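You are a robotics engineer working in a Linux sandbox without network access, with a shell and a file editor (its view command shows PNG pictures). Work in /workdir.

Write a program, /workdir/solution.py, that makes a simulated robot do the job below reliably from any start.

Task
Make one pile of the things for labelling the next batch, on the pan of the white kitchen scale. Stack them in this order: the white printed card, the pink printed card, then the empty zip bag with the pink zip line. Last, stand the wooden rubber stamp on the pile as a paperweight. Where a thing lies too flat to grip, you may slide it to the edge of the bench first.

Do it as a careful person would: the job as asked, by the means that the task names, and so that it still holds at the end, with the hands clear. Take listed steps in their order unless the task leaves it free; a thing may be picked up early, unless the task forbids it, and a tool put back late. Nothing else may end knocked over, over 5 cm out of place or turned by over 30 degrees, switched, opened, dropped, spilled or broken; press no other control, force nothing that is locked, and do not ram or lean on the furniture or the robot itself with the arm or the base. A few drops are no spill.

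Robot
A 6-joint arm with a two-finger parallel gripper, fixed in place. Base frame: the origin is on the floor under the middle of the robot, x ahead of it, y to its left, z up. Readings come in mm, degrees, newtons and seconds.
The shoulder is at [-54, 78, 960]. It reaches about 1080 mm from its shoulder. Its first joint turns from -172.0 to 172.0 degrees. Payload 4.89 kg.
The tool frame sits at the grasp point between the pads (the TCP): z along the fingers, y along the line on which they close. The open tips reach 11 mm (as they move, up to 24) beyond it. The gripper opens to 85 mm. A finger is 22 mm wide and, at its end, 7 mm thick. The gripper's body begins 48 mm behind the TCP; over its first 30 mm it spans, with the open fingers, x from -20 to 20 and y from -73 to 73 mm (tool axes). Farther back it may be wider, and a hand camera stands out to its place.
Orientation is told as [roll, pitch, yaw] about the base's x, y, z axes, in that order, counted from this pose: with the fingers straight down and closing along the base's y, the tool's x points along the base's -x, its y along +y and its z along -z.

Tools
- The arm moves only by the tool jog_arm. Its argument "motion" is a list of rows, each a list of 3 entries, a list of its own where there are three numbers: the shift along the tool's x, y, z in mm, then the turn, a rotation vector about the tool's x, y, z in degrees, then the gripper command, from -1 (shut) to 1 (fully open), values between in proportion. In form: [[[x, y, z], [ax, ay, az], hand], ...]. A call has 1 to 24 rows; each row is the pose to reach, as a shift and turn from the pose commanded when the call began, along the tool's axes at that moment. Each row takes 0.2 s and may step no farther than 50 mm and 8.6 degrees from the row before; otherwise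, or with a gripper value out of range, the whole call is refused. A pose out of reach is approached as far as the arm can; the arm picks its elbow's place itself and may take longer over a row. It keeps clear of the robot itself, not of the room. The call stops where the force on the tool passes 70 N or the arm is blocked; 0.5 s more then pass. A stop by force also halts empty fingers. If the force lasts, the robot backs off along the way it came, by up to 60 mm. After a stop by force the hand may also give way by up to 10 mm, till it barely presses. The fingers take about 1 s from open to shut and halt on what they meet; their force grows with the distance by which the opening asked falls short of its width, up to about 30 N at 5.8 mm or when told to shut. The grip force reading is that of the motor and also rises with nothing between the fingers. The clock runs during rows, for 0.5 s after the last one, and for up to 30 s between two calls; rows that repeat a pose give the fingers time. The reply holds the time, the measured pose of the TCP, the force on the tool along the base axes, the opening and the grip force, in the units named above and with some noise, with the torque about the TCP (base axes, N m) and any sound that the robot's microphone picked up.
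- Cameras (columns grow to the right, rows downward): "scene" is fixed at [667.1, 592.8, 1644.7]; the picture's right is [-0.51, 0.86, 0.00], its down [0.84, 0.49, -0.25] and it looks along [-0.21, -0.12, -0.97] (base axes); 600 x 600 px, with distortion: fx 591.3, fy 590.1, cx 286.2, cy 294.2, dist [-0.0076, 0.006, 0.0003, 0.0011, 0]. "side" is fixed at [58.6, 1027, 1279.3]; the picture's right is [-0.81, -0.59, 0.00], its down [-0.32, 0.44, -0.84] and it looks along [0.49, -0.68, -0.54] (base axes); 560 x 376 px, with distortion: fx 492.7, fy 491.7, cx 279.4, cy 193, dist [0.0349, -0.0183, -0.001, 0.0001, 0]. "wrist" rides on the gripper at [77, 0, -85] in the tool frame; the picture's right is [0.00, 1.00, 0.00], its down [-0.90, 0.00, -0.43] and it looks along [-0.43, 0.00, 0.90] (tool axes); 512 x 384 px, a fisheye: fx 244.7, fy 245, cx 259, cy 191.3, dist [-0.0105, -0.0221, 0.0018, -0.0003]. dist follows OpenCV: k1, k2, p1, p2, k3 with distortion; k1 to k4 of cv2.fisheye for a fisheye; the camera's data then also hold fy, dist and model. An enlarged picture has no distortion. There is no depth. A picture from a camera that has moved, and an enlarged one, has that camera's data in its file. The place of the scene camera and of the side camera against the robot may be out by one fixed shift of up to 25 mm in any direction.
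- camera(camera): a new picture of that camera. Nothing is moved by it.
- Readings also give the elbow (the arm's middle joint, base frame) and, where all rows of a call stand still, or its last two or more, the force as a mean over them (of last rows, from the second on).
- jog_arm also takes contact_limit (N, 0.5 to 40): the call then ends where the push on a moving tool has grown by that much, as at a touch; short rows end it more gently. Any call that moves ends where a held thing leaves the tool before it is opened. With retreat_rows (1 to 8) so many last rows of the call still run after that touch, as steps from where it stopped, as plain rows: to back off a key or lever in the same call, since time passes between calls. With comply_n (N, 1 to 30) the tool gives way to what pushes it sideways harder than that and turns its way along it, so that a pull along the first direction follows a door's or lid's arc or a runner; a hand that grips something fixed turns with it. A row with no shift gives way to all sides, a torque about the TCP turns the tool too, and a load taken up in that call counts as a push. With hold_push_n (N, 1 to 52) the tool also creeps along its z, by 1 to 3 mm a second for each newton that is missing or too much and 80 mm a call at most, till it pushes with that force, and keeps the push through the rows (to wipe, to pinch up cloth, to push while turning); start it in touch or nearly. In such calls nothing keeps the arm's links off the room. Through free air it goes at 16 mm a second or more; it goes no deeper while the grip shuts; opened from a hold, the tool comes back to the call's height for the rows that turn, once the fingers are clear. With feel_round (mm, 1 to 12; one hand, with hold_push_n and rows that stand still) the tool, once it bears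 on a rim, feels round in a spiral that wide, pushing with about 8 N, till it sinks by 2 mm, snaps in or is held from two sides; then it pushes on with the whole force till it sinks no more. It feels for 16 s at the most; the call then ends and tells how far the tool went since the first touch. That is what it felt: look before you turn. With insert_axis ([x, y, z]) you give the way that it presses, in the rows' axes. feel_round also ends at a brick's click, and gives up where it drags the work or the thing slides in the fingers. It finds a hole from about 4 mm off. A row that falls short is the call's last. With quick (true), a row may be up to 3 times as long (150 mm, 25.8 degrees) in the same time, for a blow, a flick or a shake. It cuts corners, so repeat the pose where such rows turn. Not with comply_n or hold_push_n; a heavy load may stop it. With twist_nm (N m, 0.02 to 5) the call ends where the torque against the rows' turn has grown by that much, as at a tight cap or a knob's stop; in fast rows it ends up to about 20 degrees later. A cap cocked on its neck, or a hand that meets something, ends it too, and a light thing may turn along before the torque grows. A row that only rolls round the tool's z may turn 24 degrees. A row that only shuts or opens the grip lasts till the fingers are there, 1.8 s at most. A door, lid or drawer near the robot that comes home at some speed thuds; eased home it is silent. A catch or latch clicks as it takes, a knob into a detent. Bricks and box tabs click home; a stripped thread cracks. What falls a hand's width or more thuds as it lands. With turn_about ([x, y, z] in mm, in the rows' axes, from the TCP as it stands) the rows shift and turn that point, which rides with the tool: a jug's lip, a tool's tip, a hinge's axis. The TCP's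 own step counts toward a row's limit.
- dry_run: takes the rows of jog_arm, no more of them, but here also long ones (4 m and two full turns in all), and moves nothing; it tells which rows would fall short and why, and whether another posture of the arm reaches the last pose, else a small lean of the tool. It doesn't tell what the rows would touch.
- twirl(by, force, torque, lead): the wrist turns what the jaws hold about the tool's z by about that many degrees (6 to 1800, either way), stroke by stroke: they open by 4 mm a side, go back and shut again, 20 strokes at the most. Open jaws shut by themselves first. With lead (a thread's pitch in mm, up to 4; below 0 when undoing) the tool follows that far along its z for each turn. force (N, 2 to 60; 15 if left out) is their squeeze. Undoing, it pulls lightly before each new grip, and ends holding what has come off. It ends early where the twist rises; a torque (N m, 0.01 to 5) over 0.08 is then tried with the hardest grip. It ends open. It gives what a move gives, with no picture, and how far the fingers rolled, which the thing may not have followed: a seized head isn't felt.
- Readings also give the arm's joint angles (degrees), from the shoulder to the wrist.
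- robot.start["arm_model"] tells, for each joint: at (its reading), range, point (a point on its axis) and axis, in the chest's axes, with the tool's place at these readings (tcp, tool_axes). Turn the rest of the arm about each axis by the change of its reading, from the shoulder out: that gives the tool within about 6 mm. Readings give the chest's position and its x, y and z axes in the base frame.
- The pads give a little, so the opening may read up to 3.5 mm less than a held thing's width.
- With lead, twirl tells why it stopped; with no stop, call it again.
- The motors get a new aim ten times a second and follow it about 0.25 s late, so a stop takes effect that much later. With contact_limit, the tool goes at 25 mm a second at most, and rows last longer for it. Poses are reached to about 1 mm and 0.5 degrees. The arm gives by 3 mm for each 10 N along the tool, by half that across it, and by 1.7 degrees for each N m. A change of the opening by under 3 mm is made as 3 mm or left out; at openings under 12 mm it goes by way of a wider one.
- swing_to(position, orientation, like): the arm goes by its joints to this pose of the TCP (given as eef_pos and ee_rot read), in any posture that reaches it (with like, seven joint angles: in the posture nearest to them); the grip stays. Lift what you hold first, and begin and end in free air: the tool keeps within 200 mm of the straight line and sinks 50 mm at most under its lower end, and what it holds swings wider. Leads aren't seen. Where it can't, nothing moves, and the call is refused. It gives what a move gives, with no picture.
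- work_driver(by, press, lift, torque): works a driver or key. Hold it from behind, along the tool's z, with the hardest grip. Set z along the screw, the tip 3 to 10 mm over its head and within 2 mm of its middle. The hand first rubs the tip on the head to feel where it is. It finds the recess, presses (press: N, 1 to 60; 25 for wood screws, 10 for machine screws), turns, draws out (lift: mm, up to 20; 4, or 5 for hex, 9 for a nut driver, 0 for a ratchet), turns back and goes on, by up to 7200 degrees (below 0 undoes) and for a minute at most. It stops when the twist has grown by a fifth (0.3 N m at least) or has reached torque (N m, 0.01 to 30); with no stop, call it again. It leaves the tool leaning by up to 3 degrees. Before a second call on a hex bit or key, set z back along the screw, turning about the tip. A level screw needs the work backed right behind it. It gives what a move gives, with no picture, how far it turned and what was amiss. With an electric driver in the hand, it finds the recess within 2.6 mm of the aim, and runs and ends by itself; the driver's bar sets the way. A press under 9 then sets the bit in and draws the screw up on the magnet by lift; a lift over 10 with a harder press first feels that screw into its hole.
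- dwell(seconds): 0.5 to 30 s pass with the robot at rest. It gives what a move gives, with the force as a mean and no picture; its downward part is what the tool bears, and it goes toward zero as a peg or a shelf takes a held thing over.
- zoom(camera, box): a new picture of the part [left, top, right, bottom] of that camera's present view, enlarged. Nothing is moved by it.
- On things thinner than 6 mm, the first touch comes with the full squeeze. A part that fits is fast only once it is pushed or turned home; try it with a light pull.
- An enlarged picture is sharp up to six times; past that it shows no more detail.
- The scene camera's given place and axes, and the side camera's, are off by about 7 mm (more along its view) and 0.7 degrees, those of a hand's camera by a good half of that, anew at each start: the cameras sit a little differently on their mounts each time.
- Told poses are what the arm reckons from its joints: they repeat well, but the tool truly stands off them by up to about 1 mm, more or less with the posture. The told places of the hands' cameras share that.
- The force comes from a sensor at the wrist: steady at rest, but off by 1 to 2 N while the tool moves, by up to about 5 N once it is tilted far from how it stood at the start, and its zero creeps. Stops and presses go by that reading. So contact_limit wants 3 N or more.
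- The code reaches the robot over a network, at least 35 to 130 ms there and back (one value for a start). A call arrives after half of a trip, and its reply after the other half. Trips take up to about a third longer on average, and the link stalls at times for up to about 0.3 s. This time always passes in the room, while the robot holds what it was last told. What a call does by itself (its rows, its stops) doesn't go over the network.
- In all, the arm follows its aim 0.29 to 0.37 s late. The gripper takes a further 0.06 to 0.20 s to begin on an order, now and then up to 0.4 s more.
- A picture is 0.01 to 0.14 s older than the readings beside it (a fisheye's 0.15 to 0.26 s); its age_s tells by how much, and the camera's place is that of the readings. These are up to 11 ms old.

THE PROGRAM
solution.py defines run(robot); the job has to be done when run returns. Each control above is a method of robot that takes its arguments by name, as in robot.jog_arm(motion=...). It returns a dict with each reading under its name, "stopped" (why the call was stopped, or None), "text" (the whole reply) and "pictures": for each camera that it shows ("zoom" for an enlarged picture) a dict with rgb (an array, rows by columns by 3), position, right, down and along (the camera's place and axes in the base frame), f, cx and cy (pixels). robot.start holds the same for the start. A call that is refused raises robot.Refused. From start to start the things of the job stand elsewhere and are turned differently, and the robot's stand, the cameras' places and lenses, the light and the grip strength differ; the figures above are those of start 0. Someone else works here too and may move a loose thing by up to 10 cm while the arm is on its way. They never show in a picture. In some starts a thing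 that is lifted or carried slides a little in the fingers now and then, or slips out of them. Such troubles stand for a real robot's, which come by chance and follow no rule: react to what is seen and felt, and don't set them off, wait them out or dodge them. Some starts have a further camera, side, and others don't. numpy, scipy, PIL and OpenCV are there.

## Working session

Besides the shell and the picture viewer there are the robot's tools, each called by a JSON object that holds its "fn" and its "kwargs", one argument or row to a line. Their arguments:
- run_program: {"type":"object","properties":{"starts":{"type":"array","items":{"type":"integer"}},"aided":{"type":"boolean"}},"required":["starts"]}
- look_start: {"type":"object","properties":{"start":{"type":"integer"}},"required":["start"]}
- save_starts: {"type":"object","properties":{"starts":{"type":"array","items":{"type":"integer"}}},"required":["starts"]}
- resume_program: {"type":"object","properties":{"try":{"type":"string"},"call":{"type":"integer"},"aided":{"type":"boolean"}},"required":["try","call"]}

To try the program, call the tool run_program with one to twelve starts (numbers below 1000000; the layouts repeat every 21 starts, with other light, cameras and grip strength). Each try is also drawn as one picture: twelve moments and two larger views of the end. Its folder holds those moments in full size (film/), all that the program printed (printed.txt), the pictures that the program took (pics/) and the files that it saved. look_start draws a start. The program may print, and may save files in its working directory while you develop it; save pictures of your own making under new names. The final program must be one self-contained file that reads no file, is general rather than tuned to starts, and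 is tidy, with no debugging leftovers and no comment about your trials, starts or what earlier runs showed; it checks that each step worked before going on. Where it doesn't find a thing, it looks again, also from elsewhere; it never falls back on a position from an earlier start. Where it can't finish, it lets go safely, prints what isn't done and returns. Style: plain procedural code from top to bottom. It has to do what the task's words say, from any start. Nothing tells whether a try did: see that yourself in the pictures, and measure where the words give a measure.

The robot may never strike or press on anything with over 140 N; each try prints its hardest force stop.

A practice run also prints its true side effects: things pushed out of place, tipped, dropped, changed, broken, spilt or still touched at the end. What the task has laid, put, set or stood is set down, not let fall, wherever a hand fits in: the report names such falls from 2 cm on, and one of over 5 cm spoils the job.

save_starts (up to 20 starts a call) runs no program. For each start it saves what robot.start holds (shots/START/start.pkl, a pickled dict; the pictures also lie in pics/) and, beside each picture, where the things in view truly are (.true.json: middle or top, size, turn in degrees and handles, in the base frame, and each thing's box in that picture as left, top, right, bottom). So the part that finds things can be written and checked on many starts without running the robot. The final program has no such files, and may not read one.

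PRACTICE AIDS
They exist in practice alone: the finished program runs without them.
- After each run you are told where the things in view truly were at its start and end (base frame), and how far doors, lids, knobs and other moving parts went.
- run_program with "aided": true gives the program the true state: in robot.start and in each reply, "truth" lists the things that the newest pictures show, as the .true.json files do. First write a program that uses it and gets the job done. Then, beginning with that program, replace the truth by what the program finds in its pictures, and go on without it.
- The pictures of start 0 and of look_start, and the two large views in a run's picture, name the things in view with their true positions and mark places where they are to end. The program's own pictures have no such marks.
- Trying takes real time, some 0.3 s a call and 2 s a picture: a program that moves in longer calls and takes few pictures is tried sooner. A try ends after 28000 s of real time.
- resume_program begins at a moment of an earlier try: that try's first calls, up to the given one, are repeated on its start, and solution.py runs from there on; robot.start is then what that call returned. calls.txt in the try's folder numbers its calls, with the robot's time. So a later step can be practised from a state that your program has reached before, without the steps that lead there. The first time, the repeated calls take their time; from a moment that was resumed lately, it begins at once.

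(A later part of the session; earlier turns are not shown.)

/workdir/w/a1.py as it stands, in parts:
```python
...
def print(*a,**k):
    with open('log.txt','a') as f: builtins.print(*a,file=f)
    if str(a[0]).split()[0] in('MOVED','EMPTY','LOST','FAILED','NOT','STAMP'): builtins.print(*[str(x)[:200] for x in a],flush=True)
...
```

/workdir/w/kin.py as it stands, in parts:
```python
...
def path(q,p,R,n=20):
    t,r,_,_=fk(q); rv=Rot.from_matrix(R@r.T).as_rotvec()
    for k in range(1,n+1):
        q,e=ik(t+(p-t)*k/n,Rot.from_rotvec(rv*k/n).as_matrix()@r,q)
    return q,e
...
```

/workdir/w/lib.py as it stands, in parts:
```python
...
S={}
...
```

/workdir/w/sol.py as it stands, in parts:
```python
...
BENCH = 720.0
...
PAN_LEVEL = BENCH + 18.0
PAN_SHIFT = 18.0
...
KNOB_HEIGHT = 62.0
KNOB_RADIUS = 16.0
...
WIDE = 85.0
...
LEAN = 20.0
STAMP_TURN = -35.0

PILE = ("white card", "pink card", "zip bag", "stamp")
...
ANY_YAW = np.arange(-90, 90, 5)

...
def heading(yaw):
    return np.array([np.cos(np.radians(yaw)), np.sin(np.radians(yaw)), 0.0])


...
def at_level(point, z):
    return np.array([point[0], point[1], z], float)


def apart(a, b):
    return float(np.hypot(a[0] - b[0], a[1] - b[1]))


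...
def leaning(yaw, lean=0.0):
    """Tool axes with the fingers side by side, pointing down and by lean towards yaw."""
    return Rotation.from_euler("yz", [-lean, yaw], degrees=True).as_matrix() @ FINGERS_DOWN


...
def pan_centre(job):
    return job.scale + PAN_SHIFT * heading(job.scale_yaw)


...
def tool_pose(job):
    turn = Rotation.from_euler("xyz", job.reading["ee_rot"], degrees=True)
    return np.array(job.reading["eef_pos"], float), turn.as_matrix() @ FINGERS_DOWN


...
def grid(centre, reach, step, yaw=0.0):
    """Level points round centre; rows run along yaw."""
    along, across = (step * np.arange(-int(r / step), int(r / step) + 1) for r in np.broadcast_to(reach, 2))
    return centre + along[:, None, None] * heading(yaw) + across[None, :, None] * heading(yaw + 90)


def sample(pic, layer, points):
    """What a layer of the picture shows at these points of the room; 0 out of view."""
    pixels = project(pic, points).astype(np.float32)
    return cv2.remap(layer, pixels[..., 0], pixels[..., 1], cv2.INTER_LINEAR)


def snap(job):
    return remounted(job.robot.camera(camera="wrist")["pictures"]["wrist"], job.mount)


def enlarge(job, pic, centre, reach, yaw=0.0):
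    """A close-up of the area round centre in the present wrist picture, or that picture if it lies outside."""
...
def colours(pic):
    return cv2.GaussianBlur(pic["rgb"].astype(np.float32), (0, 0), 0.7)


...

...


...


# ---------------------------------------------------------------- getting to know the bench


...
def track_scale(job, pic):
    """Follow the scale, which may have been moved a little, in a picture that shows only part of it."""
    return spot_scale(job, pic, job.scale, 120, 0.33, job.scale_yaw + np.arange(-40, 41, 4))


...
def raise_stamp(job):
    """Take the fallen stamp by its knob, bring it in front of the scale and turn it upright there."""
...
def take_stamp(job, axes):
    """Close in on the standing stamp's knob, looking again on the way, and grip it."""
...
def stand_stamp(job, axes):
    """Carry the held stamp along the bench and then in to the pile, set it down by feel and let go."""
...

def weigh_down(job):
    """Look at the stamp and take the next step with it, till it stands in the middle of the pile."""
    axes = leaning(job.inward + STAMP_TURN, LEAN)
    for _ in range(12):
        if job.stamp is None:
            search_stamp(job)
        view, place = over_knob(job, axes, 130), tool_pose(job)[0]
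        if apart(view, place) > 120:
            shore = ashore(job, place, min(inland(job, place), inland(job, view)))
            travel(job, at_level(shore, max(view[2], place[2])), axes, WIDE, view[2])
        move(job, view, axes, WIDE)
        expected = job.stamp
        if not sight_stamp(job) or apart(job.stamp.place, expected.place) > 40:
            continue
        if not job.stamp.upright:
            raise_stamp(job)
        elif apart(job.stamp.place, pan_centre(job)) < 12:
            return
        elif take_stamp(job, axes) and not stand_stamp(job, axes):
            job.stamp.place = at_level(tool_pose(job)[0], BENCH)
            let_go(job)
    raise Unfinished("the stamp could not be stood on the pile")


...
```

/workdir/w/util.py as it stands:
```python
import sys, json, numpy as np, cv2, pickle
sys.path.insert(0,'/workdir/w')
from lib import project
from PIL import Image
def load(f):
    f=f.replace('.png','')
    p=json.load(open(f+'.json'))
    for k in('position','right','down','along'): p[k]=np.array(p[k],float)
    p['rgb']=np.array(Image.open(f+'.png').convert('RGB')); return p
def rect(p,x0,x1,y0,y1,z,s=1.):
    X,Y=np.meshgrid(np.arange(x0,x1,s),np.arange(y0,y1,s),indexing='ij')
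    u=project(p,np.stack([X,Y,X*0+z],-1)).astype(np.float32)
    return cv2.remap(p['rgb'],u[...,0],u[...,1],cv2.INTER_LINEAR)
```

View /tmp/w.png

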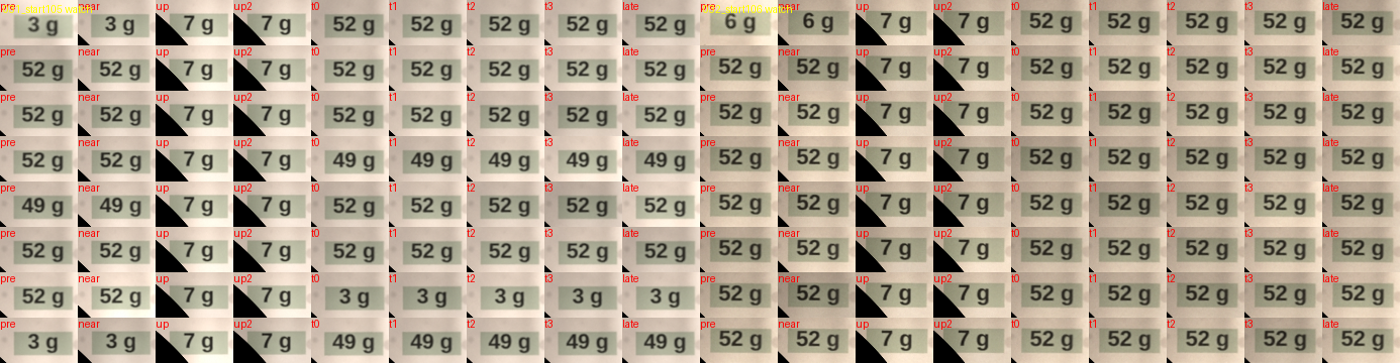

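```bash
cd /workdir && cmp w/sol.py solution.py && cp w/sol.py w/sol_v3.py
python - <<'E'
import re
s=open('w/sol.py').read()
s=s.replace('''PAN_SHIFT = 18.0
''','''PAN_SHIFT = 18.0
DISPLAY_SHIFT = -86.0
''')
s=s.replace('''PILE = ("white card", "pink card", "zip bag", "stamp")
''','''PILE = ("white card", "pink card", "zip bag", "stamp")
PILE_GRAMS = 52
''')
s=s.replace('''# ---------------------------------------------------------------- getting to know the bench
''','''def glyphs(ink):
    """The letters in a mask, from left to right, each brought to one size."""
    boxes = cv2.connectedComponentsWithStats(np.uint8(ink))[2][1:, :4].tolist()
    return [cv2.resize(np.float32(ink[top:top + height, left:left + width]), (8, 12), interpolation=cv2.INTER_AREA)
            for left, top, width, height in sorted(boxes) if height > 32]


def grams_shown(job, pic):
    """The number on the scale's display, or None if it can't be read."""
    centre = job.scale + DISPLAY_SHIFT * heading(job.scale_yaw)
    close = enlarge(job, pic, centre, (20, 36), job.scale_yaw)
    shade = sample(close, colours(close)[..., 1], grid(centre, (14, 30), 0.25, job.scale_yaw + 180))
    font = cv2.putText(np.zeros((100, 1200), np.uint8), "0 1 2 3 4 5 6 7 8 9", (9, 85), cv2.FONT_HERSHEY_SIMPLEX, 3, 1, 11)
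    digits = [np.argmin([np.square(glyph - digit).sum() for digit in glyphs(font)])
              for glyph in glyphs(shade < (shade.min() + np.median(shade)) / 2)[:-1]]
    return int("".join(map(str, digits))) if digits else None


# ---------------------------------------------------------------- getting to know the bench
''')
open('w/sol.py','w').write(s)
E
cat > w/t8.py <<'E'
import sys, glob, re, json, numpy as np, cv2
sys.path.insert(0,'/workdir/w')
import sol as S
from util import load
from types import SimpleNamespace
from PIL import Image, ImageDraw
print(cv2.__version__)
def pan(start):
    for f in glob.glob(f'/workdir/shots/{start%21}/pics/*.true.json'):
        for t in json.load(open(f))['things']:
            if t['name']=='kitchen scale pan': return np.array(t['top'])
S.enlarge=lambda job,pic,*a: pic
tiles=[]
fs=[sorted(glob.glob(d+'/pics/*_wrist.png'))[-1] for d in sorted(glob.glob('runs/028_*')+glob.glob('runs/02[0567]_*'))]
fs+=sorted(glob.glob('runs/031_start105/pics/*_wrist.png'))[4::9]+sorted(glob.glob('runs/031_start105/pics/*_wrist.png'))[3:20:9]
for f in fs:
    p=load(f); c=pan(int(re.search(r'start(\d+)',f).group(1)))
    job=SimpleNamespace(scale=c-[18,0,0],scale_yaw=0.0)
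    S.track_scale(job,p)
    g=S.grams_shown(job,p)
    im=S.sample(p,p['rgb'],S.grid(job.scale-86*S.heading(job.scale_yaw),(14,30),0.4,job.scale_yaw+180))
    im=Image.fromarray(im); ImageDraw.Draw(im).text((0,0),str(g),fill='red'); tiles.append(np.pad(np.array(im),((1,1),(1,1),(0,0))))
while len(tiles)%8: tiles.append(tiles[0]*0)
Image.fromarray(np.vstack([np.hstack(tiles[i:i+8]) for i in range(0,len(tiles),8)])).save('/tmp/t8.png')
E
python w/t8.py
```

```text
4.12.0
```

View /tmp/t8.png

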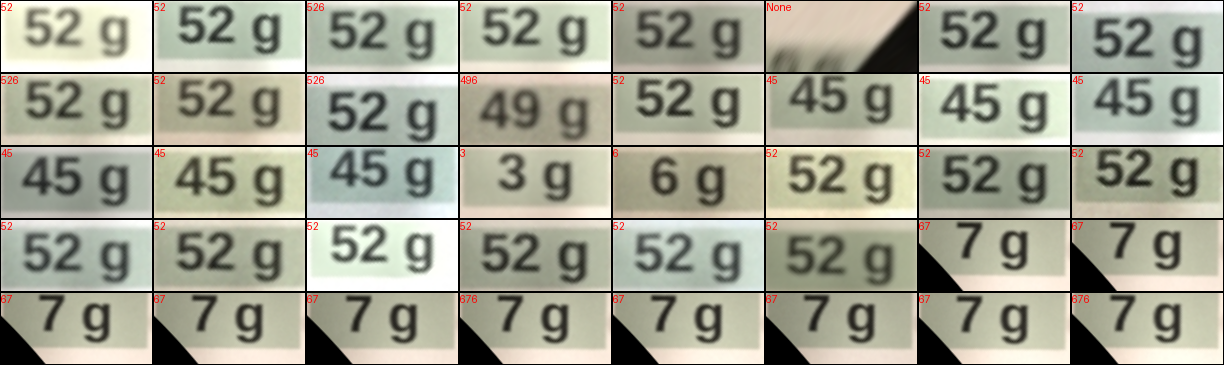

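```bash
cd /workdir && python - <<'E'
s=open('w/sol.py').read()
a=s.index('def glyphs(ink):'); b=s.index('# ---------------------------------------------------------------- getting to know')
s=s[:a]+'''def glyphs(ink):
    """The letters in a mask, from left to right, each brought to one size."""
    spans = np.flatnonzero(np.diff(np.r_[0, ink.any(0), 0])).reshape(-1, 2)
    letters = [np.float32(ink[ink[:, left:right].any(1), left:right]) for left, right in spans]
    return [cv2.resize(letter, (8, 12), interpolation=cv2.INTER_AREA) for letter in letters if len(letter) > 32]


def grams_shown(job, pic):
    """The number on the scale's display, or None if it can't be read."""
    centre = job.scale + DISPLAY_SHIFT * heading(job.scale_yaw)
    close = enlarge(job, pic, centre, (22, 36), job.scale_yaw)
    shade = sample(close, colours(close)[..., 1], grid(centre, (16, 30), 0.25, job.scale_yaw + 180))
    numerals = np.zeros((100, 1200), np.uint8)
    cv2.putText(numerals, " ".join("0123456789"), (10, 85), cv2.FONT_HERSHEY_SIMPLEX, 3, 1, 11)
    digits = [np.argmin([np.square(glyph - numeral).sum() for numeral in glyphs(numerals)])
              for glyph in glyphs(shade < (shade.min() + np.median(shade)) / 2)[:-1]]
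    return int("".join(map(str, digits))) if digits else None


'''+s[b:]
s=s.replace('''def weigh_down(job):
    """Look at the stamp and take the next step with it, till it stands in the middle of the pile."""
    axes = leaning(job.inward + STAMP_TURN, LEAN)
    for _ in range(12):
''','''def pan_bears_all(job):
    """False if the display shows less than the whole pile's weight."""
    grams = grams_shown(job, snap(job))
    return grams is None or grams >= PILE_GRAMS - 1


def weigh_down(job):
    """Look at the stamp and take the next step with it, till it stands in the middle of the pile.

    While the scale doesn't show the whole weight, the stamp is set down anew, up to three times.
    """
    axes = leaning(job.inward + STAMP_TURN, LEAN)
    weighings = 0
    for _ in range(15):
''')
s=s.replace('''        if not job.stamp.upright:
            raise_stamp(job)
        elif apart(job.stamp.place, pan_centre(job)) < 12:
            return
        elif take_stamp(job, axes) and not stand_stamp(job, axes):
''','''        if not job.stamp.upright:
            raise_stamp(job)
            continue
        if apart(job.stamp.place, pan_centre(job)) < 12:
            weighings += 1
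            if weighings > 3 or pan_bears_all(job):
                return
        if take_stamp(job, axes) and not stand_stamp(job, axes):
''')
open('w/sol.py','w').write(s)
E
python w/t8.py; awk 'length>120' w/sol.py; diff w/sol_v3.py w/sol.py
```

```text
4.12.0
24a25
> DISPLAY_SHIFT = -86.0
45a47
> PILE_GRAMS = 52
452a455,473
> def glyphs(ink):
>     """The letters in a mask, from left to right, each brought to one size."""
>     spans = np.flatnonzero(np.diff(np.r_[0, ink.any(0), 0])).reshape(-1, 2)
>     letters = [np.float32(ink[ink[:, left:right].any(1), left:right]) for left, right in spans]
>     return [cv2.resize(letter, (8, 12), interpolation=cv2.INTER_AREA) for letter in letters if len(letter) > 32]
> 
> 
> def grams_shown(job, pic):
>     """The number on the scale's display, or None if it can't be read."""
>     centre = job.scale + DISPLAY_SHIFT * heading(job.scale_yaw)
>     close = enlarge(job, pic, centre, (22, 36), job.scale_yaw)
>     shade = sample(close, colours(close)[..., 1], grid(centre, (16, 30), 0.25, job.scale_yaw + 180))
>     numerals = np.zeros((100, 1200), np.uint8)
>     cv2.putText(numerals, " ".join("0123456789"), (10, 85), cv2.FONT_HERSHEY_SIMPLEX, 3, 1, 11)
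>     digits = [np.argmin([np.square(glyph - numeral).sum() for numeral in glyphs(numerals)])
>               for glyph in glyphs(shade < (shade.min() + np.median(shade)) / 2)[:-1]]
>     return int("".join(map(str, digits))) if digits else None
> 
> 
903a925,930
> def pan_bears_all(job):
>     """False if the display shows less than the whole pile's weight."""
>     grams = grams_shown(job, snap(job))
>     return grams is None or grams >= PILE_GRAMS - 1
> 
> 
905c932,935
<     """Look at the stamp and take the next step with it, till it stands in the middle of the pile."""
---
>     """Look at the stamp and take the next step with it, till it stands in the middle of the pile.
> 
>     While the scale doesn't show the whole weight, the stamp is set down anew, up to three times.
>     """
907c937,938
<     for _ in range(12):
---
>     weighings = 0
>     for _ in range(15):
920,922c951,956
<         elif apart(job.stamp.place, pan_centre(job)) < 12:
<             return
<         elif take_stamp(job, axes) and not stand_stamp(job, axes):
---
>             continue
>         if apart(job.stamp.place, pan_centre(job)) < 12:
>             weighings += 1
>             if weighings > 3 or pan_bears_all(job):
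>                 return
>         if take_stamp(job, axes) and not stand_stamp(job, axes):
```

View /tmp/t8.png

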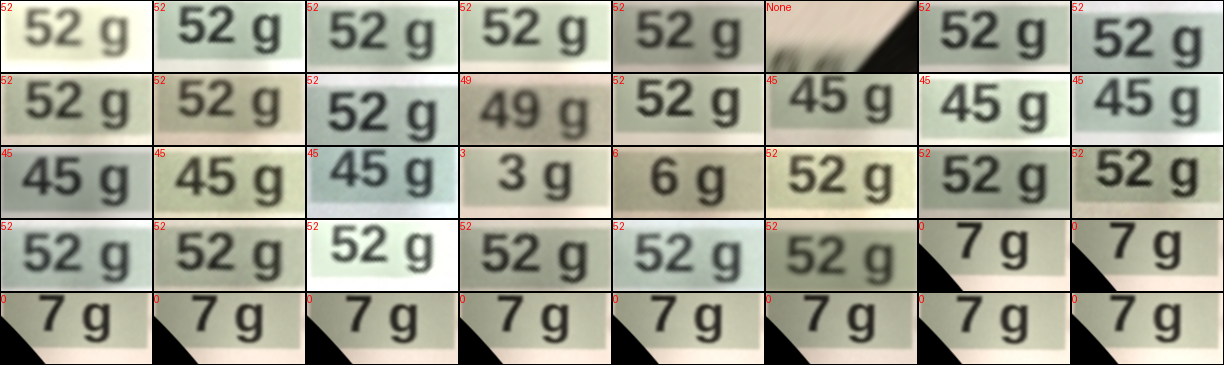

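```bash
cd /workdir && python - <<'E'
s=open('w/sol.py').read()
a=s.index('def pan_bears_all(job):'); b=s.index('def weigh_down(job):')
s=s[:a]+s[b:]
s=s.replace('''    While the scale doesn't show the whole weight, the stamp is set down anew, up to three times.
''','''    While the scale shows less than the whole weight, the stamp is set down anew. Returns the last reading.
''')
s=s.replace('''            weighings += 1
            if weighings > 3 or pan_bears_all(job):
                return
''','''            grams = grams_shown(job, snap(job))
            weighings += 1
            if grams is None or grams >= PILE_GRAMS or weighings > 3:
                return grams
''')
s=s.replace('''        weigh_down(job)
        print("Done: the white card, the pink card and the zip bag lie on the pan, under the stamp.")
''','''        grams = weigh_down(job)
        print("Done: the white card, the pink card and the zip bag lie on the pan, under the stamp.")
        print("The scale could not be read." if grams is None else f"The scale shows {grams} g.")
''')
open('w/sol.py','w').write(s)
E
sed -n '/^def weigh_down/,$p' w/sol.py
cat > w/p_weigh.py <<'E'


_gs = grams_shown
def grams_shown(job, pic):
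    g = _gs(job, pic); print("read", g, round(job.reading["time"])); return g
def run(robot):
    job = SimpleNamespace(robot=robot, reading=robot.dwell(seconds=0.5), gap=WIDE, mount=np.zeros(6), edge=None, inward=0.0,
                          scale=None, scale_yaw=0.0, sheets=[], stamp=None)
    place, axes = tool_pose(job)
    centre = at_level(place + 130 * axes[:, 2], PAN_LEVEL)
    job.scale = centre - [18, 0, 0]; job.edge = at_level(centre - [370, 0, 0], BENCH)
    job.stamp = SimpleNamespace(place=centre, upright=True)
    print(weigh_down(job))
E
cat w/sol.py w/p_weigh.py > solution.py
```

```text
def weigh_down(job):
    """Look at the stamp and take the next step with it, till it stands in the middle of the pile.

    While the scale shows less than the whole weight, the stamp is set down anew. Returns the last reading.
    """
    axes = leaning(job.inward + STAMP_TURN, LEAN)
    weighings = 0
    for _ in range(15):
        if job.stamp is None:
            search_stamp(job)
        view, place = over_knob(job, axes, 130), tool_pose(job)[0]
        if apart(view, place) > 120:
            shore = ashore(job, place, min(inland(job, place), inland(job, view)))
            travel(job, at_level(shore, max(view[2], place[2])), axes, WIDE, view[2])
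        move(job, view, axes, WIDE)
        expected = job.stamp
        if not sight_stamp(job) or apart(job.stamp.place, expected.place) > 40:
            continue
        if not job.stamp.upright:
            raise_stamp(job)
            continue
        if apart(job.stamp.place, pan_centre(job)) < 12:
            grams = grams_shown(job, snap(job))
            weighings += 1
            if grams is None or grams >= PILE_GRAMS or weighings > 3:
                return grams
        if take_stamp(job, axes) and not stand_stamp(job, axes):
            job.stamp.place = at_level(tool_pose(job)[0], BENCH)
            let_go(job)
    raise Unfinished("the stamp could not be stood on the pile")


# ---------------------------------------------------------------- the job


def let_go(job):
    """Set down whatever is still held, open the fingers and draw back."""
    if holding(job):
        touch_down(job, max(tool_pose(job)[0][2] - BENCH - 25, 0))
    if job.gap == 0:
        set_fingers(job, STAMP_GAP)
        back_away(job)
    rise(job, BENCH + HOVER)


def run(robot):
    job = SimpleNamespace(robot=robot, reading=robot.start, gap=WIDE, mount=np.zeros(6), edge=None, inward=0.0,
                          scale=None, scale_yaw=0.0, sheets=[], stamp=None)
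    to_do = list(PILE)
    try:
        survey(job)
        for sheet in job.sheets:
            pile_sheet(job, sheet)
            to_do.remove(sheet.name)
        grams = weigh_down(job)
        print("Done: the white card, the pink card and the zip bag lie on the pan, under the stamp.")
        print("The scale could not be read." if grams is None else f"The scale shows {grams} g.")
    except (Unfinished, robot.Refused) as trouble:
        let_go(job)
        print(f"Stopped: {trouble}. Not on the pile: {', '.join(to_do)}.")
```

{"fn": "resume_program", "kwargs": {
  "try": "028_start105",
  "call": 101
}}

```text
start 105: the program ran to its end; ended at 233 s after 35 calls; force stops 0; side effects: none; picture: runs/033_start105/film.png
truly, at the start (base frame, mm): spare white card middle [490.0, 660.0, 722.0], its own corners [[429.0, 618.0, 720.0], [556.0, 627.0, 720.0], [551.0, 702.0, 720.0], [424.0, 693.0, 720.0]], 100% lying open; kitchen scale pan top [773.0, 495.0, 738.0], turned -90.0 degrees; batch card middle [490.0, 560.0, 722.0], its own corners [[427.0, 522.0, 720.0], [553.0, 522.0, 720.0], [553.0, 598.0, 720.0], [427.0, 598.0, 720.0]], 100% lying open; large zip bag middle [508.0, 780.0, 721.0], its own corners [[574.0, 740.0, 721.0], [571.0, 825.0, 721.0], [446.0, 820.0, 720.0], [449.0, 735.0, 720.0]], 100% lying open; rubber stamp middle [524.0, 339.0, 759.0], turned -33.0 degrees; kitchen scale tare button middle [669.0, 440.0, 739.0], slid to -0.0 (shut 0.0, open 2.0); mixed cracker bag middle [682.0, 188.0, 908.0], turned -110.0 degrees
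truly, at the end (base frame, mm): kitchen scale pan top [773.0, 495.0, 738.0], turned -90.0 degrees; batch card middle [777.0, 495.0, 739.0], its own corners [[713.0, 457.0, 739.0], [840.0, 457.0, 739.0], [841.0, 533.0, 739.0], [714.0, 533.0, 739.0]], 100% lying open; large zip bag middle [768.0, 495.0, 740.0], its own corners [[833.0, 453.0, 740.0], [833.0, 538.0, 740.0], [708.0, 537.0, 740.0], [708.0, 453.0, 740.0]], 100% lying open; rubber stamp middle [776.0, 492.0, 779.0], turned -26.0 degrees; kitchen scale middle [755.0, 495.0, 729.0], turned -90.0 degrees; kitchen scale tare button middle [669.0, 440.0, 739.0], slid to -0.0 (shut 0.0, open 2.0); spoon middle [755.0, 620.0, 729.0], turned 178.0 degrees; mixed cracker bag middle [750.0, 232.0, 887.0], turned -167.0 degrees; small yellow bowl middle [965.0, 475.0, 744.0], turned 0.0 degrees; mixed cracker bag middle [729.0, 224.0, 827.0], turned -142.0 degrees; cream cracker middle [956.0, 635.0, 727.0], turned 180.0 degrees; red cracker middle [968.0, 615.0, 727.0], turned -120.0 degrees; mixed cracker bag middle [794.0, 220.0, 820.0], turned 154.0 degrees; mixed cracker bag middle [724.0, 187.0, 914.0], turned -171.0 degrees; orange cracker middle [968.0, 655.0, 727.0], turned 120.0 degrees; saucer middle [980.0, 635.0, 729.0], turned 0.0 degrees
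truly, parts that move: kitchen scale tare button slides from 0 (shut) to 2 (open) mm: -0 at the start, -0 to -0 on the way, -0 at the end
read 8 192
read 8 212
read 52 232
52
```

{"fn": "resume_program", "kwargs": {
  "try": "028_start106",
  "call": 90
}}

```text
start 106: the program ran to its end; ended at 195 s after 20 calls; force stops 0; side effects: none; picture: runs/034_start106/film.png
truly, at the start (base frame, mm): spare white card middle [540.0, 560.0, 722.0], its own corners [[479.0, 518.0, 720.0], [606.0, 527.0, 720.0], [601.0, 602.0, 720.0], [474.0, 593.0, 720.0]], 100% lying open; kitchen scale pan top [823.0, 395.0, 738.0], turned -90.0 degrees; batch card middle [540.0, 460.0, 722.0], its own corners [[477.0, 422.0, 720.0], [603.0, 422.0, 720.0], [603.0, 498.0, 720.0], [477.0, 498.0, 720.0]], 100% lying open; large zip bag middle [558.0, 680.0, 721.0], its own corners [[624.0, 640.0, 721.0], [621.0, 725.0, 721.0], [496.0, 720.0, 720.0], [499.0, 635.0, 720.0]], 100% lying open; rubber stamp middle [513.0, 246.0, 759.0], turned 26.0 degrees; mixed cracker bag middle [732.0, 88.0, 908.0], turned -110.0 degrees; mixed cracker bag middle [724.0, 81.0, 851.0], turned -123.0 degrees; mixed cracker bag middle [774.0, 87.0, 914.0], turned -171.0 degrees; mixed cracker bag middle [713.0, 21.0, 886.0], turned -76.0 degrees; mixed cracker bag middle [800.0, 132.0, 887.0], turned -167.0 degrees; mixed cracker bag middle [779.0, 124.0, 827.0], turned -142.0 degrees; mixed cracker bag middle [772.0, -3.0, 918.0], turned 154.0 degrees; mixed cracker bag middle [724.0, 8.0, 821.0], turned -83.0 degrees; mixed cracker bag middle [824.0, 85.0, 859.0], turned -36.0 degrees; mixed cracker bag middle [747.0, 103.0, 770.0], turned -136.0 degrees; mixed cracker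 bag middle [836.0, 91.0, 891.0], turned 18.0 degrees
truly, at the end (base frame, mm): kitchen scale pan top [823.0, 395.0, 738.0], turned -90.0 degrees; batch card middle [827.0, 395.0, 739.0], its own corners [[763.0, 357.0, 739.0], [890.0, 358.0, 739.0], [890.0, 434.0, 739.0], [763.0, 433.0, 739.0]], 100% lying open; large zip bag middle [819.0, 398.0, 740.0], its own corners [[884.0, 357.0, 740.0], [882.0, 442.0, 740.0], [757.0, 438.0, 740.0], [759.0, 354.0, 740.0]], 100% lying open; rubber stamp middle [824.0, 396.0, 779.0], turned 25.0 degrees; kitchen scale middle [805.0, 395.0, 729.0], turned -90.0 degrees; kitchen scale tare button middle [719.0, 340.0, 739.0], slid to -0.0 (shut 0.0, open 2.0); spoon middle [805.0, 520.0, 729.0], turned 178.0 degrees; small yellow bowl middle [1015.0, 375.0, 744.0], turned 0.0 degrees; mixed cracker bag middle [800.0, 132.0, 887.0], turned -167.0 degrees; cream cracker middle [1006.0, 535.0, 727.0], turned 180.0 degrees; red cracker middle [1018.0, 515.0, 727.0], turned -120.0 degrees; mixed cracker bag middle [871.0, 119.0, 890.0], turned 145.0 degrees; mixed cracker bag middle [779.0, 124.0, 827.0], turned -142.0 degrees; mixed cracker bag middle [844.0, 120.0, 820.0], turned 154.0 degrees; orange cracker middle [1018.0, 555.0, 727.0], turned 120.0 degrees; saucer middle [1030.0, 535.0, 729.0], turned 0.0 degrees
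truly, parts that move: kitchen scale tare button slides from 0 (shut) to 2 (open) mm: -0 at the start, -0 to -0 on the way, -0 at the end
read 6 172
read 52 193
52
```

```bash
cd /workdir && cp w/sol.py solution.py; awk 'length>120' solution.py
```

```text
(no output)
```

```bash
cd /workdir && cat > w/t9.py <<'E'
import sys, glob, re, json, numpy as np, cv2
sys.path.insert(0,'/workdir/w')
import sol as S
from util import load
from types import SimpleNamespace
def pan(start):
    for f in glob.glob(f'/workdir/shots/{start%21}/pics/*.true.json'):
        for t in json.load(open(f))['things']:
            if t['name']=='kitchen scale pan': return np.array(t['top'])
data=[]
def add(f,text,fw=None):
    p=load(f); c=pan(int(re.search(r'start(\d+)',f).group(1)))
    job=SimpleNamespace(scale=c-[18,0,0],scale_yaw=0.0); S.track_scale(job,load(fw or f))
    shade=S.sample(p,S.colours(p)[...,1],S.grid(job.scale-86*S.heading(job.scale_yaw),(16,30),0.25,job.scale_yaw+180))
    g=S.glyphs(shade<(shade.min()+np.median(shade))/2)[:-1]
    assert len(g)==len(text),(f,len(g)); data.extend(zip(g,map(int,text)))
last=lambda d: sorted(glob.glob(d+'/pics/*_wrist.png'))[-1]
for s in range(107,116): add(last(f'runs/028_start{s}'),'52')
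add(last('runs/028_start105'),'3'); add(last('runs/028_start106'),'6'); add(last('runs/026_start46'),'49')
for s in range(48,54): add(last(f'runs/027_start{s}'),'45')
for d,ts in (('runs/033_start105',['3','3','52']),('runs/034_start106',['6','52'])):
    for z,t in zip(sorted(glob.glob(d+'/pics/*_zoom.png')),ts):
        add(z,t,[w for w in sorted(glob.glob(d+'/pics/*_wrist.png')) if w<z][-1])
        cv2.imwrite('/tmp/z.png',cv2.imread(z)) if t=='3' else 0
for font in (0,2):
  for th in (6,8,11,13):
    n=np.zeros((100,1300),np.uint8); cv2.putText(n," ".join("0123456789"),(10,85),font,3,1,th); T=S.glyphs(n)
    m={}
    for g,d in data:
        c=np.array([np.corrcoef(g.ravel(),t.ravel())[0,1] for t in T]); m.setdefault(d,[]).append(c[d]-np.delete(c,d).max())
    print(font,th,{d:round(float(min(v)),2) for d,v in sorted(m.items())})
E
python w/t9.py
```

```text
0 6 {2: 0.28, 3: -0.03, 4: 0.47, 5: -0.03, 6: 0.26, 9: 0.31}
0 8 {2: 0.31, 3: -0.01, 4: 0.37, 5: 0.01, 6: 0.22, 9: 0.31}
0 11 {2: 0.31, 3: -0.02, 4: 0.31, 5: 0.07, 6: 0.17, 9: 0.34}
0 13 {2: 0.31, 3: -0.01, 4: 0.29, 5: 0.09, 6: 0.14, 9: 0.34}
2 6 {2: 0.32, 3: -0.06, 4: 0.45, 5: 0.05, 6: 0.26, 9: 0.36}
2 8 {2: 0.32, 3: -0.05, 4: 0.46, 5: 0.08, 6: 0.22, 9: 0.37}
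2 11 {2: 0.29, 3: -0.02, 4: 0.46, 5: 0.13, 6: 0.16, 9: 0.33}
2 13 {2: 0.27, 3: 0.02, 4: 0.44, 5: 0.14, 6: 0.12, 9: 0.3}
```

```bash
cd /workdir && sed -i 's/for font in (0,2):/for font in (2,3,4):/; s/for th in (6,8,11,13):/for th in (6,8,10,12,14):/' w/t9.py && python w/t9.py
```

```text
2 6 {2: 0.32, 3: -0.06, 4: 0.45, 5: 0.05, 6: 0.26, 9: 0.36}
2 8 {2: 0.32, 3: -0.05, 4: 0.46, 5: 0.08, 6: 0.22, 9: 0.37}
2 10 {2: 0.31, 3: -0.03, 4: 0.47, 5: 0.09, 6: 0.18, 9: 0.37}
2 12 {2: 0.29, 3: -0.02, 4: 0.46, 5: 0.13, 6: 0.16, 9: 0.33}
2 14 {2: 0.27, 3: 0.02, 4: 0.44, 5: 0.14, 6: 0.12, 9: 0.3}
3 6 {2: 0.19, 3: 0.18, 4: 0.62, 5: 0.07, 6: 0.18, 9: 0.25}
3 8 {2: 0.21, 3: 0.2, 4: 0.58, 5: 0.09, 6: 0.13, 9: 0.27}
3 10 {2: 0.21, 3: 0.19, 4: 0.49, 5: 0.11, 6: 0.08, 9: 0.27}
3 12 {2: 0.2, 3: 0.18, 4: 0.42, 5: 0.12, 6: 0.04, 9: 0.25}
3 14 {2: 0.21, 3: 0.16, 4: 0.35, 5: 0.11, 6: 0.01, 9: 0.22}
4 6 {2: 0.15, 3: 0.21, 4: 0.46, 5: 0.11, 6: 0.15, 9: 0.25}
4 8 {2: 0.16, 3: 0.22, 4: 0.42, 5: 0.11, 6: 0.11, 9: 0.23}
4 10 {2: 0.16, 3: 0.19, 4: 0.35, 5: 0.11, 6: 0.06, 9: 0.22}
4 12 {2: 0.15, 3: 0.17, 4: 0.28, 5: 0.11, 6: 0.02, 9: 0.2}
4 14 {2: 0.14, 3: 0.15, 4: 0.24, 5: 0.1, 6: 0.0, 9: 0.18}
```

```bash
cd /workdir && python - <<'E'
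s=open('w/sol.py').read()
s=s.replace("cv2.FONT_HERSHEY_SIMPLEX, 3, 1, 11)","cv2.FONT_HERSHEY_TRIPLEX, 3, 1, 6)")
s=s.replace("digits = [np.argmin([np.square(glyph - numeral).sum() for numeral in glyphs(numerals)])",
            "digits = [np.argmax([cv2.matchTemplate(glyph, numeral, cv2.TM_CCOEFF_NORMED) for numeral in glyphs(numerals)])")
open('w/sol.py','w').write(s)
E
awk 'length>120' w/sol.py; sed -n '/^def glyphs/,/^# ---/p' w/sol.py; python - <<'E'
import sys; sys.path.insert(0,'/workdir/w')
import sol as S, numpy as np, cv2
n=np.zeros((100,1200),np.uint8); cv2.putText(n," ".join("0123456789"),(10,85),4,3,1,6); print(len(S.glyphs(n)), np.flatnonzero(n.any(0))[-1], np.flatnonzero(n.any(1))[[0,-1]])
print(S.glyphs(np.zeros((50,50),bool)))
E
sed -i "s/^    g=S.grams_shown(job,p)/    g=S.grams_shown(job,p); print(g,end=' ')/" w/t8.py; python w/t8.py; cp w/sol.py solution.py
```

```text
def glyphs(ink):
    """The letters in a mask, from left to right, each brought to one size."""
    spans = np.flatnonzero(np.diff(np.r_[0, ink.any(0), 0])).reshape(-1, 2)
    letters = [np.float32(ink[ink[:, left:right].any(1), left:right]) for left, right in spans]
    return [cv2.resize(letter, (8, 12), interpolation=cv2.INTER_AREA) for letter in letters if len(letter) > 32]


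def grams_shown(job, pic):
    """The number on the scale's display, or None if it can't be read."""
    centre = job.scale + DISPLAY_SHIFT * heading(job.scale_yaw)
    close = enlarge(job, pic, centre, (22, 36), job.scale_yaw)
    shade = sample(close, colours(close)[..., 1], grid(centre, (16, 30), 0.25, job.scale_yaw + 180))
    numerals = np.zeros((100, 1200), np.uint8)
    cv2.putText(numerals, " ".join("0123456789"), (10, 85), cv2.FONT_HERSHEY_TRIPLEX, 3, 1, 6)
    digits = [np.argmax([cv2.matchTemplate(glyph, numeral, cv2.TM_CCOEFF_NORMED) for numeral in glyphs(numerals)])
              for glyph in glyphs(shade < (shade.min() + np.median(shade)) / 2)[:-1]]
    return int("".join(map(str, digits))) if digits else None


# ---------------------------------------------------------------- getting to know the bench
10 1036 [19 88]
[]
4.12.0
52 52 52 52 52 None 52 52 52 52 52 49 52 45 45 45 45 45 45 3 6 52 52 52 52 52 52 52 52 52 0 0 0 0 0 0 0 0 0 0 
```

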